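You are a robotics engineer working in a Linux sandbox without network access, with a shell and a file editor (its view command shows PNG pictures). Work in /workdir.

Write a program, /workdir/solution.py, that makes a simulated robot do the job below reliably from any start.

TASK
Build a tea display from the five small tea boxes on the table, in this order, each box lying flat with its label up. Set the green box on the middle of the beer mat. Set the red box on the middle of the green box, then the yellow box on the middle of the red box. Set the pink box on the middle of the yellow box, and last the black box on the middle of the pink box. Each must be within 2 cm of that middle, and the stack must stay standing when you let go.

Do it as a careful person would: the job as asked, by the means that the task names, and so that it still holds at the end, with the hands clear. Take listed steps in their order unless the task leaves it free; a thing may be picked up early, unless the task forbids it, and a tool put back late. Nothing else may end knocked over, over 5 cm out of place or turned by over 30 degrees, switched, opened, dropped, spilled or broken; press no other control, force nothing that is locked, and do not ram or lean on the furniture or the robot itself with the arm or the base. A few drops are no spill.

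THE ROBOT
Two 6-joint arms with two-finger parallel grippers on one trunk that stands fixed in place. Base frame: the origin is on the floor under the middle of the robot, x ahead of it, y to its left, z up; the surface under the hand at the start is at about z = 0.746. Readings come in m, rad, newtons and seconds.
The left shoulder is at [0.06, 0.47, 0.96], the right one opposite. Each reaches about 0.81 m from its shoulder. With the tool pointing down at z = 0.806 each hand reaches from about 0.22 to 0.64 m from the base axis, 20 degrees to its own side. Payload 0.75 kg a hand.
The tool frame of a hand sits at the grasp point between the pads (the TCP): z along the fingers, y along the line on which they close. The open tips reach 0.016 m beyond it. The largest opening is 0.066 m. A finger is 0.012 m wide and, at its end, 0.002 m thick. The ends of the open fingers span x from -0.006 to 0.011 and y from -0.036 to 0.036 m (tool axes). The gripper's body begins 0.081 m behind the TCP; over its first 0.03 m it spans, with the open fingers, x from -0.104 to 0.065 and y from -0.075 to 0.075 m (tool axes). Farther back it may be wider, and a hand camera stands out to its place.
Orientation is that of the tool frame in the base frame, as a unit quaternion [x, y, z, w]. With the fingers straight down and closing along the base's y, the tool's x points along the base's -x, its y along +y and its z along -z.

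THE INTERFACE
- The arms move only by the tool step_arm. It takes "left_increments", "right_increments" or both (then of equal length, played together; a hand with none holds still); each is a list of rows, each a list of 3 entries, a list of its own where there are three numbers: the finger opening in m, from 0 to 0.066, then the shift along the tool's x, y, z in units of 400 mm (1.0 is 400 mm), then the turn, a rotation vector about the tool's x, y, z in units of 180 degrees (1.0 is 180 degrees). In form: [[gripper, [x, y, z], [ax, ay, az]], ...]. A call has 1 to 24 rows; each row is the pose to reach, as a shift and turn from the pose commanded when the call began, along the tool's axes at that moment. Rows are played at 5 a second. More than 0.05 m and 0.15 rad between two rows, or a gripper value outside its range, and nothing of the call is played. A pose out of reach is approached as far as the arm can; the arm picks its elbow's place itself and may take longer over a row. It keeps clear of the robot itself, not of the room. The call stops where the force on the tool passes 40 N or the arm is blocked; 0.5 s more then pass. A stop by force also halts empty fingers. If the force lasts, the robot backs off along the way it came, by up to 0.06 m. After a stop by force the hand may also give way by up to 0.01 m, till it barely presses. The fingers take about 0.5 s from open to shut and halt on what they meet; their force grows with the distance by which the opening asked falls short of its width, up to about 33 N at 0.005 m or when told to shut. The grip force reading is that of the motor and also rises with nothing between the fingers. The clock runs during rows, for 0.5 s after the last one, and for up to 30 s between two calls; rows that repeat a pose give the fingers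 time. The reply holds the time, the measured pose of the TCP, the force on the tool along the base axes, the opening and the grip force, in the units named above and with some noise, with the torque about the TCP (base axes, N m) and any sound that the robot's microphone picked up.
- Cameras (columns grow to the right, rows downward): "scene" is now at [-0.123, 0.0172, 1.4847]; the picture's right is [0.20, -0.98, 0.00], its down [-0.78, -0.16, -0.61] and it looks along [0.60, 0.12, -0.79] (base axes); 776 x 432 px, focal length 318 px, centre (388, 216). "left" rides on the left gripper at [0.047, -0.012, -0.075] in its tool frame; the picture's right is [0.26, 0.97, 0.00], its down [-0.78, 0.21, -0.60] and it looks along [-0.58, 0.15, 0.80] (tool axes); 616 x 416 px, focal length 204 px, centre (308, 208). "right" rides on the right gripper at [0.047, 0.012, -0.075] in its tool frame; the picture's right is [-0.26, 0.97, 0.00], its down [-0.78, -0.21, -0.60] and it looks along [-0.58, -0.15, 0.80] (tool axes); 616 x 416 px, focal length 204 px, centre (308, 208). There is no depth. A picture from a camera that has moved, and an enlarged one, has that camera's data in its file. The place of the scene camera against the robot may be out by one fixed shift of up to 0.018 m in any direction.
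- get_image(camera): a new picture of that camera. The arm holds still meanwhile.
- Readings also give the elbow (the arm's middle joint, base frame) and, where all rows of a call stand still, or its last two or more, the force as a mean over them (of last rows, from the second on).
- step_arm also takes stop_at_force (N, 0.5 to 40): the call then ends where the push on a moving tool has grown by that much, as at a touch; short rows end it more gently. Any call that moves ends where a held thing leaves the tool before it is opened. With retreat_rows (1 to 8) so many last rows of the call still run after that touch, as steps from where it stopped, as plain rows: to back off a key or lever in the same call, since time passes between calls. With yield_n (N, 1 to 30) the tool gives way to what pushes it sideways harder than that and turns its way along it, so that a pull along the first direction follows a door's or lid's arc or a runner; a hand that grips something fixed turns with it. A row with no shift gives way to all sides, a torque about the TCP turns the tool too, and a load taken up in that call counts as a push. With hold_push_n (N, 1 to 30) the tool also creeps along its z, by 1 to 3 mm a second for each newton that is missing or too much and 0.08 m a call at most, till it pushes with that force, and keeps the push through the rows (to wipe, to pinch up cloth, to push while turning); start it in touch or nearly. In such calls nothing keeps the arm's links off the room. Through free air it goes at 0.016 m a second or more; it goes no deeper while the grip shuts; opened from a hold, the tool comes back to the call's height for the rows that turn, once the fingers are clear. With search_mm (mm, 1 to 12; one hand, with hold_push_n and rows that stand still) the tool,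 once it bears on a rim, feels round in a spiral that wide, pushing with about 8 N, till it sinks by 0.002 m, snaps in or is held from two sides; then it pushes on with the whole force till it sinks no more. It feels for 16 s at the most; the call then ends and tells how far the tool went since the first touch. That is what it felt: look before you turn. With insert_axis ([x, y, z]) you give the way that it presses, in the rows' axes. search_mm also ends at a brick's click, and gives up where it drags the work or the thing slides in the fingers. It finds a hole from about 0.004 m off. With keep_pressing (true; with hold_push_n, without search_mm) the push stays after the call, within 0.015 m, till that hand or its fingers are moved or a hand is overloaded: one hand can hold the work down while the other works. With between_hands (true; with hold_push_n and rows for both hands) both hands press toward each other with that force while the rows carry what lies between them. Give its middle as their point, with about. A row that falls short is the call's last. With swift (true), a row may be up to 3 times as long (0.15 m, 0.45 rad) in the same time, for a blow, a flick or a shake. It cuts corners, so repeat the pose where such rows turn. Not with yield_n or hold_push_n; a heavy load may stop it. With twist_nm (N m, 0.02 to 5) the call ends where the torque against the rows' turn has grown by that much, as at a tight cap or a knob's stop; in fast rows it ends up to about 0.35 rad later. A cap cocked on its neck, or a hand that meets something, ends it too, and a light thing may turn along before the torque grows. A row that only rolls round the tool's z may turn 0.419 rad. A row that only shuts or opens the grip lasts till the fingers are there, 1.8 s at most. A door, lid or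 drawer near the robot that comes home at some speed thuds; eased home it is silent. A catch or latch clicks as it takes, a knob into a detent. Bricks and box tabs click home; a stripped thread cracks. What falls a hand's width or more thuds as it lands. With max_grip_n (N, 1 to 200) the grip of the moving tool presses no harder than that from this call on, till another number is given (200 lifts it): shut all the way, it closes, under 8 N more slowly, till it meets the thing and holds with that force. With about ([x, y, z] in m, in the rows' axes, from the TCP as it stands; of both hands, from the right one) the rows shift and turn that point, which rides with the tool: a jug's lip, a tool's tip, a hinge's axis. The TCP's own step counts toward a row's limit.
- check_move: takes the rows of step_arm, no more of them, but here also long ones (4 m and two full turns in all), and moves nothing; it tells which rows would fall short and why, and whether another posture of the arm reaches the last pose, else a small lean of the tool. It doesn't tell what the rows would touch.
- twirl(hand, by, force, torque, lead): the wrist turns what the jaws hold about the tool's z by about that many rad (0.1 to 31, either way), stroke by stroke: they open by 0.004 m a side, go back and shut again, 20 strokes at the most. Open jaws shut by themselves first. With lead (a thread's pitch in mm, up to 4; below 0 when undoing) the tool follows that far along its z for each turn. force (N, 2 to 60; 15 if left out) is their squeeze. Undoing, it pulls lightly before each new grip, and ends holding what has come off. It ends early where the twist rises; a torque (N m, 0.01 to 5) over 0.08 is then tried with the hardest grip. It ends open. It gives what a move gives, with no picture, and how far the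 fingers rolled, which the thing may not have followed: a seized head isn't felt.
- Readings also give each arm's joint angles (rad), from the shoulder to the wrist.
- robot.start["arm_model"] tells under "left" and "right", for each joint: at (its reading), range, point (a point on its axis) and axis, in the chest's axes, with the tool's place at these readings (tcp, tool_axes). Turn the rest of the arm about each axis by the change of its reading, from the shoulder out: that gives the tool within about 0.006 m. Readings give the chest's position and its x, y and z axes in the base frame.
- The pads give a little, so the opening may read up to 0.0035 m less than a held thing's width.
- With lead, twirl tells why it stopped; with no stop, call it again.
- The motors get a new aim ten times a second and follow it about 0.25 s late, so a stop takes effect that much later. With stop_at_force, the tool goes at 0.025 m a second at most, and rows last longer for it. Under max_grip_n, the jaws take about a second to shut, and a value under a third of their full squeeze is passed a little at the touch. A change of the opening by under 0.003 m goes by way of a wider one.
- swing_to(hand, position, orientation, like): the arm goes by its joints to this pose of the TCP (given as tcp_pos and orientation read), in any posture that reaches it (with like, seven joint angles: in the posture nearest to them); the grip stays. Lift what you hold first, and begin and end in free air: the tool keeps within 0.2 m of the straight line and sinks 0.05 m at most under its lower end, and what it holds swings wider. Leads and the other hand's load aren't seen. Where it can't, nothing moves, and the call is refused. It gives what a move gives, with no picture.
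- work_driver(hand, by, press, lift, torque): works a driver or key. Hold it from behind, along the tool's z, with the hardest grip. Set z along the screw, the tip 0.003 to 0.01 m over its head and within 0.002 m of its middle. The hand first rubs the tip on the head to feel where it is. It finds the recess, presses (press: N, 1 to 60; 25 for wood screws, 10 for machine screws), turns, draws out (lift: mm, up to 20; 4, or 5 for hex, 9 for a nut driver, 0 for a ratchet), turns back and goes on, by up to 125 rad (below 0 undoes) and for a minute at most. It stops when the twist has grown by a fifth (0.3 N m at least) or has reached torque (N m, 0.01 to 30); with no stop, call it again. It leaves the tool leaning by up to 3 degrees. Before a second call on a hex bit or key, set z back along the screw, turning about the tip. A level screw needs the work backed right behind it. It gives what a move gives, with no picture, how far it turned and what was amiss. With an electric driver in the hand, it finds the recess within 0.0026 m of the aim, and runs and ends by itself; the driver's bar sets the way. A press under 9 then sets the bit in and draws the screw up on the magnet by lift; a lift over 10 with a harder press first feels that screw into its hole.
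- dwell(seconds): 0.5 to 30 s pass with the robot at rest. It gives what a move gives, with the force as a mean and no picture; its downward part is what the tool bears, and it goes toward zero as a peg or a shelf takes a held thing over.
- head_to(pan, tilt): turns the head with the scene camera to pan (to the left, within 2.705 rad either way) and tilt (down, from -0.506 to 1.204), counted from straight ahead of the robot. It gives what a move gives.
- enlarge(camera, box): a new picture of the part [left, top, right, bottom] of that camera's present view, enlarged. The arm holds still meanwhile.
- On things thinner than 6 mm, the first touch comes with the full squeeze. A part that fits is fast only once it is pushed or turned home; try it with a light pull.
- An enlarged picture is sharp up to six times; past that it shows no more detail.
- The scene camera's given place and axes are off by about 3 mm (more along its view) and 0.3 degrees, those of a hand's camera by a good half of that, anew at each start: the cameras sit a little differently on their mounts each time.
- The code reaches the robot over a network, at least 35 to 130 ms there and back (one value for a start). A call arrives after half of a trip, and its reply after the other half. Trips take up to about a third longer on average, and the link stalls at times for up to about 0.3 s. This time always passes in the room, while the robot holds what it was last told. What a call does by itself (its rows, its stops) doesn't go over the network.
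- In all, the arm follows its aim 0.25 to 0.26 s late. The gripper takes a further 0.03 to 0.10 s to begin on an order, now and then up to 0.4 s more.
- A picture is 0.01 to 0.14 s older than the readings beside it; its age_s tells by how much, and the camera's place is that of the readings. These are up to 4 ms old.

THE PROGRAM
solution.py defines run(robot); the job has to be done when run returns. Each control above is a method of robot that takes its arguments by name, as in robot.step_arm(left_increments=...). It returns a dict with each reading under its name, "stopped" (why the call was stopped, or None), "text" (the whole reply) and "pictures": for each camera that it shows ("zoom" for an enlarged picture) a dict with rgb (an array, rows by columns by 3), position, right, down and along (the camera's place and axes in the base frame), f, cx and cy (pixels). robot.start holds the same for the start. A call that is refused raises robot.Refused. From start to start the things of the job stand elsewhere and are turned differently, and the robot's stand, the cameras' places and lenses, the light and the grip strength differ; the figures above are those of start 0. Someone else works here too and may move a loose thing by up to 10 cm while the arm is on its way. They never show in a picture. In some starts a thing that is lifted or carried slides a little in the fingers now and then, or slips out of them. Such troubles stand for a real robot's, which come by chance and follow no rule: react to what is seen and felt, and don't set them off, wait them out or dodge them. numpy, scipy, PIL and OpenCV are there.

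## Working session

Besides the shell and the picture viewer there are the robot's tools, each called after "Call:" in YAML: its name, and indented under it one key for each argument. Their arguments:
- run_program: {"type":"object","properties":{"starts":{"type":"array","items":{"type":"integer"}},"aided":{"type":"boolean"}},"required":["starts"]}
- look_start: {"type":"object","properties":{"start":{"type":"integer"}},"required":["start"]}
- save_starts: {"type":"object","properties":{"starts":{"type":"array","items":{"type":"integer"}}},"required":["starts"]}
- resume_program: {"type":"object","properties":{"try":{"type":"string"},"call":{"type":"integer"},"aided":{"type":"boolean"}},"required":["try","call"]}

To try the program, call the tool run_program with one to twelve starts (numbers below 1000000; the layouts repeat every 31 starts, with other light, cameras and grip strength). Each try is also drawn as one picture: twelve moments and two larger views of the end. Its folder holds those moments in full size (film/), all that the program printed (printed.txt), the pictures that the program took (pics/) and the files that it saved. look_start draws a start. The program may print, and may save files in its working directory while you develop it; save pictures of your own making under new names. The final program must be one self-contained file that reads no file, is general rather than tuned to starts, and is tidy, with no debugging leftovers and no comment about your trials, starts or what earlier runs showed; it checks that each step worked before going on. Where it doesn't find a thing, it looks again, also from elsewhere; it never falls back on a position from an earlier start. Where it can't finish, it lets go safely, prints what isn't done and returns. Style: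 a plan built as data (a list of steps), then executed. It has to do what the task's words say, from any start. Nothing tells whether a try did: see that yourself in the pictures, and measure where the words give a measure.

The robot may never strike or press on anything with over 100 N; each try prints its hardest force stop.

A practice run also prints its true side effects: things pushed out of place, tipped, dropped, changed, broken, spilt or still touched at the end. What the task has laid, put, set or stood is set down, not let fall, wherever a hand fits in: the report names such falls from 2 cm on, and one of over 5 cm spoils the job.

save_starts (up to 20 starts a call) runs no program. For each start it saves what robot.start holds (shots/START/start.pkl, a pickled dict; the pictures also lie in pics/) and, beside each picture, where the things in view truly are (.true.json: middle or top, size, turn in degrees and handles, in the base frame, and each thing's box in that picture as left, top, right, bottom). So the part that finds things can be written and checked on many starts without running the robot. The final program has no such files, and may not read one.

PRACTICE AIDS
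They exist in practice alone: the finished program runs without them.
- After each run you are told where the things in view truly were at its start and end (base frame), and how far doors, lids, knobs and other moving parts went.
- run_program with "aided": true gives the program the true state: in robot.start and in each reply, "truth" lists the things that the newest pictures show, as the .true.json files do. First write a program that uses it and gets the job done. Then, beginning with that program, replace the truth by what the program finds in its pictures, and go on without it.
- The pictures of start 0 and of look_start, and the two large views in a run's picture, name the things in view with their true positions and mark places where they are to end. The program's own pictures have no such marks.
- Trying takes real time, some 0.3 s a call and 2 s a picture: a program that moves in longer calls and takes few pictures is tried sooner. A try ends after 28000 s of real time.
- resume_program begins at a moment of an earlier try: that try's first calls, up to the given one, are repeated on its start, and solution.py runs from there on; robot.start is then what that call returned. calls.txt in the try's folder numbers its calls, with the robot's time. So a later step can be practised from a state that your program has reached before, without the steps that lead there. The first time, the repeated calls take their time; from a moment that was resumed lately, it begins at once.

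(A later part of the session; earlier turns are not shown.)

```bash
cd /workdir/dev && ls -la && cat p1_base.py p2_vision.py
```

```text
total 14764
drwxr-xr-x 2 agent agent    4096 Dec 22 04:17 .
drwxr-xr-x 7 agent agent    4096 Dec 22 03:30 ..
-rw-r--r-- 1 agent agent 2070571 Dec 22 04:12 a.png
-rw-r--r-- 1 agent agent 3884850 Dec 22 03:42 b.png
-rw-r--r-- 1 agent agent     350 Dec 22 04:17 build.py
-rw-r--r-- 1 agent agent    1997 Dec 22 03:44 col.py
-rw-r--r-- 1 agent agent     460 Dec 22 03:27 common.py
-rw-r--r-- 1 agent agent     846 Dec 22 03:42 data.py
-rw-r--r-- 1 agent agent    3771 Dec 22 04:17 devlog.py
-rw-r--r-- 1 agent agent    1964 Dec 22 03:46 dims.py
-rw-r--r-- 1 agent agent    2900 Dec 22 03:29 exp1.py
-rw-r--r-- 1 agent agent    3054 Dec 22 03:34 exp2.py
-rw-r--r-- 1 agent agent    3868 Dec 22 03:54 exp3.py
-rw-r--r-- 1 agent agent    2119 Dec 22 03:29 explib.py
-rw-r--r-- 1 agent agent    1162 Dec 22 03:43 fing.py
-rw-r--r-- 1 agent agent    1329 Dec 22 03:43 fing2.py
-rw-r--r-- 1 agent agent    2115 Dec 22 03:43 fing3.py
-rw-r--r-- 1 agent agent    1010 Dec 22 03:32 j1.py
-rw-r--r-- 1 agent agent    1928 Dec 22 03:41 j2.py
-rw-r--r-- 1 agent agent  157019 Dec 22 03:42 jd.pkl
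-rw-r--r-- 1 agent agent    1099 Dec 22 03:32 kin.py
-rw-r--r-- 1 agent agent    1126 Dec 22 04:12 lk.py
-rw-r--r-- 1 agent agent     387 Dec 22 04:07 lp.py
-rw-r--r-- 1 agent agent 3024000 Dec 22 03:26 m1.png
-rw-r--r-- 1 agent agent 3089923 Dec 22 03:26 m2.png
-rw-r--r-- 1 agent agent     583 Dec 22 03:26 montage.py
-rw-r--r-- 1 agent agent    1547 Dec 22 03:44 off.pkl
-rw-r--r-- 1 agent agent 2679347 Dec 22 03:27 ov.png
-rw-r--r-- 1 agent agent     895 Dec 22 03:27 ov.py
-rw-r--r-- 1 agent agent    2722 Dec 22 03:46 p1_base.py
-rw-r--r-- 1 agent agent   11982 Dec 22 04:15 p2_vision.py
-rw-r--r-- 1 agent agent    2906 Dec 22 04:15 p2b_top.py
-rw-r--r-- 1 agent agent    7394 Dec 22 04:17 p3_arm.py
-rw-r--r-- 1 agent agent    4194 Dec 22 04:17 p4_table.py
-rw-r--r-- 1 agent agent   12385 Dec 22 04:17 p5_plan.py
-rw-r--r-- 1 agent agent    6283 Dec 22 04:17 p6_job.py
-rw-r--r-- 1 agent agent    1401 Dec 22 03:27 reach.py
-rw-r--r-- 1 agent agent    2310 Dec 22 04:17 simplan.py
-rw-r--r-- 1 agent agent    1114 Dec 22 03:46 th.py
-rw-r--r-- 1 agent agent   13844 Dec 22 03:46 th.txt
-rw-r--r-- 1 agent agent    1051 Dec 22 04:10 tt.py
-rw-r--r-- 1 agent agent    1331 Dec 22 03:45 tv.py
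-rw-r--r-- 1 agent agent    1309 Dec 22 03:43 vis0.py
"""Builds a display of five tea boxes, stacked on a beer mat.

The head camera finds the things.  Each grasp and each setting down is then
steered by the hand's own camera, because the arm's readings are too coarse
for a 60 mm box in a 66 mm opening.  Lengths are in m, angles in rad, and a
pose is a 4 x 4 matrix in the base frame unless its name says otherwise.
"""
import itertools
from collections import namedtuple

import cv2
import numpy as np
from numpy.linalg import inv, norm
from scipy import ndimage
from scipy.spatial.transform import Rotation

# ---------------------------------------------------------------- the job

Step = namedtuple("Step", "box onto")
PLAN = [
    Step("green", "mat"),
    Step("red", "green"),
    Step("yellow", "red"),
    Step("pink", "yellow"),
    Step("black", "pink"),
]
BOXES = [step.box for step in PLAN]
TOLERANCE = 0.02

TABLE_Z = 0.746
BOX_HALF = np.array([0.030, 0.035, 0.014])  # the label runs along x
MAT_HALF = np.array([0.0475, 0.0475, 0.0015])
LABEL_HALF = np.array([0.0256, 0.0099])
DISC_RADIUS = 0.0361
UP = np.array([0.0, 0.0, 1.0])
DEG = np.pi / 180


class Trouble(Exception):
    """An attempt failed; the robot looks again and makes a new one."""


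# ---------------------------------------------------------------- geometry

def pose(axes=np.eye(3), place=(0, 0, 0)):
    matrix = np.eye(4)
    matrix[:3, :3], matrix[:3, 3] = axes, place
    return matrix


def turn(vector):
    return Rotation.from_rotvec(vector).as_matrix()


def turn_of(axes):
    return Rotation.from_matrix(axes[:3, :3]).as_rotvec()


def rot_z(angle):
    c, s = np.cos(angle), np.sin(angle)
    return np.array([[c, -s, 0], [s, c, 0], [0, 0, 1]])


def rot_y(angle):
    c, s = np.cos(angle), np.sin(angle)
    return np.array([[c, 0, s], [0, 1, 0], [-s, 0, c]])


def apply(frame, points):
    return np.asarray(points) @ frame[:3, :3].T + frame[:3, 3]


def shifted(frame, shift):
    return pose(frame[:3, :3], frame[:3, 3] + shift)


def between(a, b, share):
    axes = turn(share * turn_of(b[:3, :3] @ a[:3, :3].T)) @ a[:3, :3]
    return pose(axes, a[:3, 3] + share * (b[:3, 3] - a[:3, 3]))


def wrap(angle, period=2 * np.pi):
    return (angle + period / 2) % period - period / 2


def bearing(vector):
    return np.arctan2(vector[1], vector[0])


def yaw_of(frame):
    return bearing(frame[:3, 0])


def apart(a, b):
    """The distance between two poses, seen from above."""
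    return norm(a[:2, 3] - b[:2, 3])


def half_size(name):
    return MAT_HALF if name == "mat" else BOX_HALF


def corners(half):
    return np.array(list(itertools.product((-1, 1), repeat=3))) * half


def ramp(value, zero, one):
    return np.clip((value - zero) / (one - zero), 0, 1)


# ---------------------------------------------------------------- pictures

# Hue (middle and half width, degrees), saturation and brightness ranges.
SHADES = {
    "green": ((130, 42), (0.17, 2), (0.08, 2)),
    "red": ((0, 17), (0.38, 2), (0.12, 2)),
    "yellow": ((60, 17), (0.28, 2), (0.2, 2)),
    "pink": ((-42, 42), (0.09, 0.55), (0.3, 2)),
    "black": ((0, 360), (-1, 0.3), (-1, 0.55)),
    "pale": ((0, 360), (-1, 0.22), (0.45, 2)),
}


def shade(rgb, name):
    """How well each colour of a picture fits a named one, from 0 to 1."""
    hsv = cv2.cvtColor((rgb + 4) / np.float32(259), cv2.COLOR_RGB2HSV)
    hue, sat, val = np.moveaxis(hsv, -1, 0)
    (middle, width), sats, vals = SHADES[name]
    fit = ramp(abs(wrap(hue - middle, 360)), width + 3, width - 3)
    for value, (low, high) in ((sat, sats), (val, vals)):
        fit = fit * ramp(value, low - 0.04, low + 0.04) * ramp(value, high + 0.04, high - 0.04)
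    return fit.astype(np.float32)


class View:
    """A picture with its camera's pose and a mask of what is hidden in it."""

    def __init__(self, picture, camera=None):
        self.rgb = np.asarray(picture["rgb"], np.float32)
        self.focal = picture["f"]
        self.centre = np.array([picture["cx"], picture["cy"]]) - 0.5
        self.camera = camera_pose(picture) if camera is None else camera
        self.clear = np.ones(self.rgb.shape[:2], np.float32)

    def project(self, points):
        local = (np.asarray(points) - self.camera[:3, 3]) @ self.camera[:3, :3]
        return self.centre + self.focal * local[..., :2] / np.maximum(local[..., 2:], 0.004)

    def colours(self, pixels):
        return cv2.remap(self.rgb, pixels.astype(np.float32), None, cv2.INTER_LINEAR,
                         borderMode=cv2.BORDER_REPLICATE)

    def shows(self, pixels):
        return cv2.remap(self.clear, pixels.astype(np.float32), None, cv2.INTER_LINEAR)

    def hide(self, points, margin):
        """Masks the convex body with these corners, and a margin in pixels."""
        hull = cv2.convexHull(np.clip(self.project(points), -2e4, 2e4).round().astype(np.int32))
        cv2.fillConvexPoly(self.clear, hull, 0)
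        cv2.polylines(self.clear, [hull], True, 0, max(1, int(2 * margin)))

    def pixels_per_m(self, point):
        return self.focal / max((point - self.camera[:3, 3]) @ self.camera[:3, 2], 0.02)


def camera_pose(picture):
    axes = np.stack([picture["right"], picture["down"], picture["along"]], axis=1)
    return pose(Rotation.from_matrix(axes).as_matrix(), picture["position"])


# Sample points on a thing's edges, the edges' directions, steps that lead
# out of the coloured side, and the colour of that side.
Outline = namedtuple("Outline", "points along outward colour")


def line_samples(start, end, outward, colour, count):
    share = np.linspace(0.1, 0.9, count)[:, None]
    start, end = np.asarray(start, float), np.asarray(end, float)
    return Outline(start + share * (end - start), np.tile((end - start) / norm(end - start), (count, 1)),
                   np.tile(outward, (count, 1)), np.full(count, colour))


def joined(outlines):
    return Outline(*map(np.concatenate, zip(*outlines)))


def rectangle(half, height, colour, sense, spacing):
    """The edges of a level rectangle, coloured inside (sense 1) or outside (-1)."""
    axes, parts = np.eye(3), []
    for (i, k), side in itertools.product(((0, 1), (1, 0)), (-1, 1)):
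        middle, reach = UP * height + side * axes[i] * half[i], axes[k] * half[k]
        parts.append(line_samples(middle - reach, middle + reach, sense * side * axes[i], colour,
                                  int(2 * half[k] / spacing)))
    return joined(parts)


def outline(name, eye):
    """The edges of a thing that show from eye, both in the thing's own frame."""
    if name == "mat":
        angles = np.linspace(0, 2 * np.pi, 48, endpoint=False)
        spokes = np.stack([np.cos(angles), np.sin(angles), 0 * angles], axis=1)
        disc = Outline(UP * MAT_HALF[2] + DISC_RADIUS * spokes, np.cross(UP, spokes), spokes, np.full(48, "green"))
        return joined([disc, rectangle(MAT_HALF, MAT_HALF[2], "pale", 1, 0.008)])
    half, axes, parts = BOX_HALF, np.eye(3), []
    for i, j, k in ((0, 1, 2), (1, 2, 0), (2, 0, 1)):
        for a, b in itertools.product((-1, 1), repeat=2):
            if (a * eye[i] > half[i]) != (b * eye[j] > half[j]):
                outward = a * axes[i] + b * axes[j]
                middle, reach = outward * half, axes[k] * half[k]
                parts.append(line_samples(middle - reach, middle + reach, outward, name, int(400 * half[k])))
    if eye[2] - half[2] > 0.15 * norm(eye):
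        parts.append(rectangle(LABEL_HALF, half[2], name, -1, 0.004))
    return joined(parts)


# One finger in the tool frame, with y counted outward from its pad: the three
# edges that the hand camera sees at its tip, and the corners of its body.
FINGER_EDGES = [
    ((0.0084, 0.0036, 0.0159), (0.0146, 0.0170, -0.015), (1, 1, 0)),
    ((0.0089, 0.0, 0.0159), (-0.0009, 0.0, 0.0159), (0, 0, 1)),
    ((-0.0009, 0.0, 0.0159), (-0.0121, 0.0031, -0.015), (-1, 0, 0)),
]
FINGER_BODY = np.array([(-0.001, 0, 0.016), (0.009, 0, 0.016), (0.0084, 0.0036, 0.016),
                        (-0.027, 0.005, -0.058), (0.029, 0.002, -0.055), (0.0225, 0.035, -0.055)])


def finger_points(points, opening, side):
    return (np.asarray(points) + (0, opening / 2, 0)) * (1, side, 1)


def finger_outline(opening):
    return joined([line_samples(finger_points(start, opening, side), finger_points(end, opening, side),
                                np.multiply(outward, (1, side, 1)), "black", 10)
                   for side in (-1, 1) for start, end, outward in FINGER_EDGES])


def edge_offsets(view, pixels, normals, colours, reach):
    """Along each normal, how far off the given colour ends, and whether it does."""
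    steps = np.arange(-reach - 2, reach + 2.01, 0.5)
    line = pixels[:, None] + steps[:, None] * normals[:, None]
    across = (normals[:, ::-1] * (1, -1))[:, None]
    profile = sum(view.colours(line + k * across) for k in (-1, 0, 1)) / 3
    inside = np.zeros(profile.shape[:2])
    for colour in set(colours):
        inside[colours == colour] = shade(profile[colours == colour], colour)
    level = np.sqrt(profile + 4)
    contrast = norm(level[:, 6:-2] - level[:, 2:-6], axis=2)
    before, after, steps = inside[:, :-8], inside[:, 8:], steps[4:-4]
    merit = contrast * before * (1.1 - after) * (1 - 0.4 * (steps / reach) ** 2)
    rows, best = np.arange(len(pixels)), merit.argmax(axis=1)
    near = np.clip(best[:, None] + np.arange(-2, 3), 1, len(steps) - 2)
    peak = near[rows, contrast[rows[:, None], near].argmax(axis=1)]
    a, b, c = (contrast[rows, peak + k] for k in (-1, 0, 1))
    fraction = np.clip(0.5 * (a - c) / np.minimum(a - 2 * b + c, -1e-6), -1, 1)
    return steps[peak] + 0.5 * fraction, merit[rows, best] > 0.25


# share: of the visible outline, the part that lies on edges of the picture.
Fit = namedtuple("Fit", "pose share visible")


def fit_outline(view, model, guess, slack, reach=0.005):
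    """Moves a thing's pose till its outline lies on the picture's edges.

    model(eye) gives the outline; slack is how far the guess may be out, in
    shift along and turn about the axes of the view's frame.
    """
    change, frame = np.zeros(6), guess
    reach = max(reach * view.pixels_per_m(guess[:3, 3]), 3)
    for span in np.geomspace(reach, 2, 7):
        shape = model(apply(inv(frame), view.camera[:3, 3]))
        pixels = view.project(apply(frame, shape.points))
        normals = (view.project(apply(frame, shape.points + 1e-4 * shape.along)) - pixels)[:, ::-1] * (1, -1)
        outward = view.project(apply(frame, shape.points + 1e-4 * shape.outward)) - pixels
        normals *= (np.sign((normals * outward).sum(axis=1) + 1e-12) / (norm(normals, axis=1) + 1e-12))[:, None]
        visible = view.shows(pixels[None])[0] > 0.99
        offsets, found = edge_offsets(view, pixels, normals, shape.colour, np.ceil(span))
        targets = pixels + offsets[:, None] * normals
        found &= visible & (view.shows(targets[None])[0] > 0.99)
        for _ in range(3):
            points = apply(frame, shape.points)
            pixels = view.project(points)
            misses = ((targets - pixels) * normals).sum(axis=1)
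            by_shift = np.stack([((view.project(points + 1e-5 * axis) - pixels) * normals).sum(axis=1) / 1e-5
                                 for axis in np.eye(3)], axis=1)
            slope = np.hstack([by_shift, np.cross(points - frame[:3, 3], by_shift)])
            weight = found / (1 + (misses / (0.35 * span)) ** 2) ** 2 / span ** 2
            stiffness = 1 / np.asarray(slack) ** 2
            change += np.linalg.solve(slope.T * weight @ slope + np.diag(stiffness),
                                      slope.T * weight @ misses - stiffness * change)
            frame = pose(turn(change[3:]) @ guess[:3, :3], guess[:3, 3] + change[:3])
    close = max(1.2, 0.0005 * view.pixels_per_m(frame[:3, 3]))
    return Fit(frame, (found & (abs(misses) < close)).sum() / max(visible.sum(), 1), visible.mean())


def pattern_masks(name, yaw, cell):
    """Where a thing's top shows which colour, as weights seen from above."""
    side = np.arange(-int(0.066 / cell), int(0.066 / cell) + 1) * cell
    x, y, _ = np.moveaxis(np.stack(np.broadcast_arrays(side[:, None], side, 0.0), axis=-1) @ rot_z(yaw), -1, 0)
    if name == "mat":
        radius = np.hypot(x, y)
        border = (np.maximum(abs(x), abs(y)) < MAT_HALF[0] - cell / 2) & (radius > DISC_RADIUS + cell)
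        return [("green", radius < DISC_RADIUS - cell), ("pale", border)]
    flanks = [(abs(x) < BOX_HALF[0]) & (abs(y - at) < 0.011) for at in (-0.023, 0.023)]
    return [(name, flanks[0]), (name, flanks[1]), ("pale", (abs(x) < LABEL_HALF[0]) & (abs(y) < LABEL_HALF[1]))]


def search_level(view, name, middle, radius, yaws, cell=0.002):
    """The likeliest poses of a thing that lies level, at about middle's height."""
    side = np.arange(-radius - 0.05, radius + 0.05, cell)
    grid = middle + np.stack(np.broadcast_arrays(side[:, None], side, half_size(name)[2]), axis=-1)
    pixels = view.project(grid)
    rgb, shown = view.colours(pixels), view.shows(pixels)
    own = "green" if name == "mat" else name
    fits = {own: shade(rgb, own)}
    fits["pale"] = shade(rgb, "pale") * (1 - fits[own])
    if name != "mat":
        fits["pale"] = cv2.morphologyEx(fits["pale"], cv2.MORPH_CLOSE, np.ones((3, 3)))
    scores = np.ones((len(yaws),) + shown.shape, np.float32)
    for score, yaw in zip(scores, yaws):
        for colour, mask in pattern_masks(name, yaw, cell):
            weights = (mask / mask.sum()).astype(np.float32)
            score *= cv2.filter2D(fits[colour] * shown + 0.6 * (1 - shown), -1, weights, borderType=cv2.BORDER_CONSTANT)
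    best, found = scores.max(axis=0) * shown, []
    while len(found) < 3 and best.max() > 0.12:
        i, j = np.unravel_index(best.argmax(), best.shape)
        found.append(pose(rot_z(yaws[scores[:, i, j].argmax()]), (*grid[i, j, :2], middle[2])))
        best[norm(grid[..., :2] - grid[i, j, :2], axis=-1) < 0.03] = 0
    return found


def refit(view, name, guess, slack, reach=0.005):
    """Fits a thing's outline; a second round mends a guess that was far out."""
    fit = fit_outline(view, lambda eye: outline(name, eye), guess, slack, reach)
    if fit.share > 0.92:
        return fit
    again = fit_outline(view, lambda eye: outline(name, eye), pose(guess[:3, :3], fit.pose[:3, 3]), slack, reach)
    return max(fit, again, key=lambda fit: fit.share)


def is_good(fit):
    return fit.share > 0.6 and fit.visible > 0.35


def find_level(view, name, middle, radius, yaws, slack):
    """The best fit of a level thing with its print up, or None."""
    fits = (refit(view, name, guess, slack) for guess in search_level(view, name, middle, radius, yaws))
    return next(filter(is_good, fits), None)
```

```bash
cd /workdir/dev && cat p2b_top.py p3_arm.py p4_table.py
```

```text
# A block of something that the hands must not touch.
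Solid = namedtuple("Solid", "pose half")

CELL = 0.005
CELLS = np.stack(np.meshgrid(np.arange(0.15, 1.0, CELL), np.arange(-0.75, 0.75, CELL), [TABLE_Z], indexing="ij"),
                 axis=-1)[:, :, 0]
TALLEST = 0.15


def cell_of(points):
    return np.round((np.asarray(points)[..., :2] - CELLS[0, 0, :2]) / CELL).astype(np.int32)


def hull_mask(cells):
    mask = np.zeros(CELLS.shape[:2], np.uint8)
    return cv2.fillConvexPoly(mask, cv2.convexHull(np.int32(cells[:, ::-1])), 1) > 0


def opened(mask, radius):
    core = ndimage.distance_transform_edt(mask) * CELL > radius
    return core.any() & (ndimage.distance_transform_edt(~core) * CELL <= radius)


def table_top(view, things):
    """How far each cell is inside the table's known part, and what else stands there.

    The wood between the things gives the table's colour.  Whatever breaks that
    colour within the table's outline is taken to stand upright on its near end.
    """
    for name, thing in things.items():
        view.hide(apply(thing, corners(half_size(name) + 0.004)), 2)
    pixels = view.project(CELLS)
    rgb, shown = cv2.GaussianBlur(view.colours(pixels), (0, 0), 0.7), view.shows(pixels) > 0.99
    hsv = cv2.cvtColor((rgb + 4) / np.float32(259), cv2.COLOR_RGB2HSV)
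    among = hull_mask(cell_of(np.vstack([apply(thing, corners(half_size(name))) for name, thing in things.items()])))
    usual = np.median(hsv[among & shown], axis=0)
    hue, sat, val = wrap(hsv[..., 0] - usual[0], 360), hsv[..., 1] / usual[1], hsv[..., 2] / usual[2]
    wood = shown & (hue < 3) & (hue > -10) & (sat > 0.3) & (val > 0.5)
    patches, _ = ndimage.label(opened(wood | among, 0.025))
    top = among | hull_mask(np.argwhere(wood & np.isin(patches, patches[among & (patches > 0)])))
    top = ndimage.binary_erosion(top, iterations=4)
    near = ndimage.distance_transform_edt(~among) * CELL < 0.09
    inside = ndimage.distance_transform_edt(among | (near & top)) * CELL
    glare = (rgb[..., 0] > 245) & (sat > 0.25)
    odd = shown & top & ~glare & ((hue > 6) | (hue < -13) | (sat < 0.25) | (val < 0.45))
    blobs, count = ndimage.label(opened(ndimage.binary_closing(odd, iterations=2), 0.012))
    eye = view.camera[:3, 3]
    ranges = norm(CELLS[..., :2] - eye[:2], axis=-1)
    clutter = []
    for blob in (blobs == k for k in range(1, count + 1)):
        nearest, farthest = ranges[blob].min(), ranges[blob].max()
        far_end = ndimage.binary_dilation(blob & (ranges > farthest - CELL), iterations=2)
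        height = min(TALLEST, (eye[2] - TABLE_Z) * (1 - nearest / farthest)) if top[far_end].all() else TALLEST
        middle, size, angle = cv2.minAreaRect(np.float32(CELLS[blob & (ranges < nearest + 0.07), :2]))
        clutter.append(Solid(pose(rot_z(angle * DEG), (*middle, TABLE_Z)), np.append(np.add(size, CELL) / 2, height)))
    return inside, clutter
# ---------------------------------------------------------------- the arms

SHOULDERS = {"left": np.array([0.06, 0.47, 0.96]), "right": np.array([0.06, -0.47, 0.96])}
UPPER_ARM = np.array([0.0596, 0.0, 0.3])
FOREARM, HAND = 0.3, 0.1997
CRANK = np.arctan2(UPPER_ARM[0], UPPER_ARM[2])
OPEN = 0.066
GRIP_N = 18
FAST, CARRY, SLOW = 0.18, 0.09, 0.03  # m/s
ROW_TIME, MOST_ROWS = 0.2, 24
LAG_MARGIN = np.array([1.5, 4, 4, 1, 3, 1]) / 1000


def tool_axes(heading, lean):
    """Fingers down, closing across the heading, with the tips leant toward it."""
    return rot_z(heading) @ rot_y(-lean) @ np.diag([-1.0, 1.0, -1.0])


def links(side, joints):
    """The elbow's place and the tool's pose at these joint angles."""
    waist, shoulder, elbow, swivel, pitch, roll = joints
    upper = rot_z(waist) @ rot_y(shoulder)
    fore = upper @ rot_y(elbow)
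    axes = fore @ rot_z(swivel) @ rot_y(pitch) @ rot_z(roll)
    bend = SHOULDERS[side] + upper @ UPPER_ARM
    return bend, pose(axes, bend + FOREARM * fore[:, 2] + HAND * axes[:, 2])


def joints_for(side, tool):
    """The joint angles, elbow up, for a pose; past the reach the arm is straight."""
    wrist = tool[:3, 3] - HAND * tool[:3, 2] - SHOULDERS[side]
    upper = norm(UPPER_ARM)
    bend = np.arccos(np.clip((wrist @ wrist - upper ** 2 - FOREARM ** 2) / (2 * upper * FOREARM), -1, 1))
    rise = np.arctan2(norm(wrist[:2]), wrist[2]) - np.arctan2(FOREARM * np.sin(bend), upper + FOREARM * np.cos(bend))
    rest = (rot_z(bearing(wrist)) @ rot_y(rise + bend)).T @ tool[:3, :3]
    return np.array([bearing(wrist), rise - CRANK, bend + CRANK, bearing(rest[:, 2]),
                     np.arccos(np.clip(rest[2, 2], -1, 1)), np.arctan2(rest[2, 1], -rest[2, 0])])


def lag_limits(joints):
    """How far friction and weight keep each joint off its aim, going up and down."""
    a, b, c = np.sin([joints[1] + CRANK, joints[1] + joints[2], joints[1] + joints[2] + joints[4]])
    going_up = [-5, 0.7 + 8.8 * a - 5.4 * b + 3.2 * c, -7 + 4.3 * b + 5.3 * c, -3.4, -5.6 + 7.4 * c, -4.5]
    going_down = [4.6, 21 + 27 * a + 7.5 * b + 6.3 * c, -23.6 + 44 * b - 10.2 * c, 3.4, 5.9 + 3.9 * c, 4.5]
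    return np.array([going_up, going_down]) / 1000


def stepped(poses, shift, angle):
    """The way through these poses, after the first, in steps no longer than given."""
    way = []
    for a, b in zip(poses, poses[1:]):
        count = int(max(norm(b[:3, 3] - a[:3, 3]) / shift, norm(turn_of(inv(a) @ b)) / angle)) + 1
        way += [between(a, b, k / count) for k in range(1, count + 1)]
    return way


class Arm:
    """One arm, with what has been learnt of the errors of its readings."""

    def __init__(self, robot, side):
        self.robot, self.side = robot, side
        self.note(robot.start)
        self.aim, self.opening = self.reading, OPEN
        self.twist, self.offset = np.eye(3), np.zeros(3)
        self.given_mount = inv(self.reading) @ camera_pose(robot.start["pictures"][side])
        self.mount, self.mount_share = self.given_mount, 0.6

    def note(self, reply):
        axes = Rotation.from_quat(reply[self.side + "_orientation"]).as_matrix()
        self.reading = pose(axes, reply[self.side + "_tcp_pos"])
        self.width = reply[self.side + "_gripper_width"]
        self.stopped = reply["stopped"]

    @property
    def tool(self):
        """Where the tool is among the things, as far as is known."""
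        return pose(self.reading[:3, :3] @ self.twist, self.reading[:3, 3] + self.offset)

    @property
    def holds(self):
        return self.opening == 0 and self.width > 0.02

    def learn(self, tool):
        """Takes note that the tool is now seen to be at this pose."""
        self.twist = self.reading[:3, :3].T @ tool[:3, :3]
        self.offset = tool[:3, 3] - self.reading[:3, 3]

    def joints_at(self, tool):
        return joints_for(self.side, pose(tool[:3, :3] @ self.twist.T, tool[:3, 3] - self.offset))

    def play(self, aims, **options):
        aims = stepped([self.aim] + aims, 0.047, 0.14)
        for first in range(0, len(aims), MOST_ROWS):
            part = aims[first:first + MOST_ROWS]
            steps = [inv(self.aim) @ aim for aim in part]
            rows = [[self.opening, (step[:3, 3] / 0.4).tolist(), (turn_of(step) / np.pi).tolist()] for step in steps]
            self.note(self.robot.step_arm(**{self.side + "_increments": rows}, **options))
            if self.stopped:
                self.aim = self.reading
                raise Trouble(f"the {self.side} arm was stopped: {self.stopped}")
            self.aim = part[-1]

    def move(self, *goals, speed=SLOW):
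        """Goes through the goals in straight lines, leading each joint by its lag."""
        joints = joints_for(self.side, self.reading)
        lag, limits, aims = joints - joints_for(self.side, self.aim), lag_limits(joints), []
        for tool in stepped([self.tool, *goals], speed * ROW_TIME, 4 * speed * ROW_TIME + 0.01):
            wanted = self.joints_at(tool)
            up, down = wanted - joints > 0.0008, wanted - joints < -0.0008
            excess, limits = lag - limits, lag_limits(wanted)
            lag = np.select([up, down], [limits[0] + np.minimum(excess[0], LAG_MARGIN),
                                         limits[1] + np.maximum(excess[1], -LAG_MARGIN)], lag)
            joints = np.where(up | down, wanted, joints)
            aims.append(links(self.side, joints - lag)[1])
        self.play(aims + aims[-1:])

    def settle(self, goal, within):
        """Edges up to a near goal till the tool is within that much along each of its axes."""
        for _ in range(5):
            if (abs((inv(goal) @ self.tool)[:3, 3]) < within).all():
                return
            self.move(goal)

    def set_fingers(self, opening):
        self.opening = opening
        self.play([self.aim] * 4, max_grip_n=GRIP_N)

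    def swing(self, tool):
        joints = joints_for(self.side, tool) * ((-1, 1, 1, -1, 1, -1) if self.side == "left" else 1)
        self.note(self.robot.swing_to(hand=self.side, position=tool[:3, 3].tolist(),
                                      orientation=Rotation.from_matrix(tool[:3, :3]).as_quat().tolist(),
                                      like=np.insert(joints, 2, 0).tolist()))
        self.aim = self.reading if self.stopped else tool

    def view(self):
        """A new picture from the hand, with the fingers masked."""
        picture = self.robot.get_image(camera=self.side)["pictures"][self.side]
        self.reading = camera_pose(picture) @ inv(self.given_mount)
        if self.mount_share < 0.8 and self.opening == OPEN:
            self.calibrate(picture)
        view = View(picture, self.tool @ self.mount)
        for side in (-1, 1):
            view.hide(apply(self.tool, finger_points(FINGER_BODY, self.width, side)), 3)
        return view

    def calibrate(self, picture):
        """Finds the camera's place on the gripper from where it sees the fingertips."""
        view = View(picture, self.mount)
        fits = [fit_outline(view, lambda eye: finger_outline(OPEN), pose(place=depth * self.mount[:3, 2]),
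                            [0.002] * 3 + [1e-4] * 3, reach=0.004) for depth in (0, -0.003, 0.003)]
        best = max(fits, key=lambda fit: fit.share)
        if best.share > self.mount_share:
            self.mount, self.mount_share = shifted(self.mount, -best.pose[:3, 3]), best.share
# ---------------------------------------------------------------- the table

GAZES = [(0.0, 0.88), (0.3, 0.98), (-0.3, 0.98)]  # the head's pan and tilt
WORKSPACE = np.array([(x, y, TABLE_Z) for x in (0.2, 0.95) for y in (-0.55, 0.55)])
LEVEL_SLACK = [0.02, 0.02, 1e-4, 1e-3, 1e-3, 0.3]
ANY_YAW = np.arange(0, 180, 15) * DEG


def top_of(name, thing):
    return apply(thing, corners(half_size(name)))[:, 2].max()


class Table:
    """Where the things were last seen, and what else is on the table."""

    def __init__(self, robot):
        self.robot = robot
        self.things, self.missing = {}, []
        self.inside, self.clutter = None, []
        self.gaze, self.wide = None, None

    def head_view(self, gaze, points):
        """An enlarged picture that holds these points."""
        if gaze != self.gaze:
            self.robot.head_to(pan=gaze[0], tilt=gaze[1])
            self.gaze, self.wide = gaze, View(self.robot.get_image(camera="scene")["pictures"]["scene"])
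        pixels, size = self.wide.project(points), self.wide.clear.shape[::-1]
        box = np.clip([pixels.min(axis=0), pixels.max(axis=0)], 0, size).astype(int)
        return View(self.robot.enlarge(camera="scene", box=box.ravel().tolist())["pictures"]["zoom"])

    def surroundings(self):
        if len(self.things) <= len(BOXES):
            return WORKSPACE
        return np.vstack([thing[:3, 3] + corners(np.array([0.08, 0.08, 0.02])) for thing in self.things.values()])

    def survey(self):
        """Finds all things anew with the head's camera."""
        self.missing = BOXES + ["mat"]
        for gaze, points in [(GAZES[0], self.surroundings())] + [(gaze, WORKSPACE) for gaze in GAZES]:
            view = self.head_view(gaze, points)
            self.search(view)
            if self.inside is None and len(self.things) > 3:
                self.inside, self.clutter = table_top(view, self.things)
            if not self.missing:
                return

    def search(self, view):
        """Looks for the missing things, nearest first, as they hide those behind."""
        eye = view.camera[:3, 3]
        for name in sorted(BOXES + ["mat"], key=lambda name: norm(self.things.get(name, pose())[:3, 3] - eye)):
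            if name in self.missing:
                thing = self.locate(view, name)
                if thing is None:
                    continue
                self.things[name] = thing
                self.missing.remove(name)
            if name != "mat":
                view.hide(apply(self.things[name], corners(BOX_HALF)), 1.5)

    def locate(self, view, name):
        last, half = self.things.get(name), half_size(name)[2]
        places = [(np.array([0.55, 0, TABLE_Z + half]), 0.55)]
        if last is not None:
            fit = refit(view, name, last, LEVEL_SLACK)
            if fit.share > 0.75 and fit.visible > 0.15:
                return fit.pose
            places.insert(0, (last[:3, 3], 0.04))
        fits = [find_level(view, name, middle, radius, ANY_YAW, LEVEL_SLACK) for middle, radius in places]
        if any(fits):
            return max(filter(None, fits), key=lambda fit: fit.share).pose
        if last is not None and any(box not in self.missing for box in self.loads(name)):
            return last
        return None

    def loads(self, name):
        """The boxes that lie on a thing."""
        thing = self.things[name]
        reach = half_size(name)[1] + BOX_HALF[0] - 0.01
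        return [box for box in BOXES if box in self.things and box != name and apart(self.things[box], thing) < reach
                and -0.005 < self.things[box][2, 3] - top_of(name, thing) - BOX_HALF[2] < 0.01]

    def is_done(self, step):
        if set(step) & set(self.missing):
            return False
        box, base = self.things[step.box], self.things[step.onto]
        allowed = TOLERANCE * (0.85 if self.loads(step.box) else 0.5)
        return step.box in self.loads(step.onto) and box[2, 2] > 0.99 and apart(box, base) < allowed

    def depth_inside(self, point):
        """How far a point is from the edge of the table's known part."""
        return self.inside[tuple(np.clip(cell_of(point), 0, np.array(self.inside.shape) - 1))]
```

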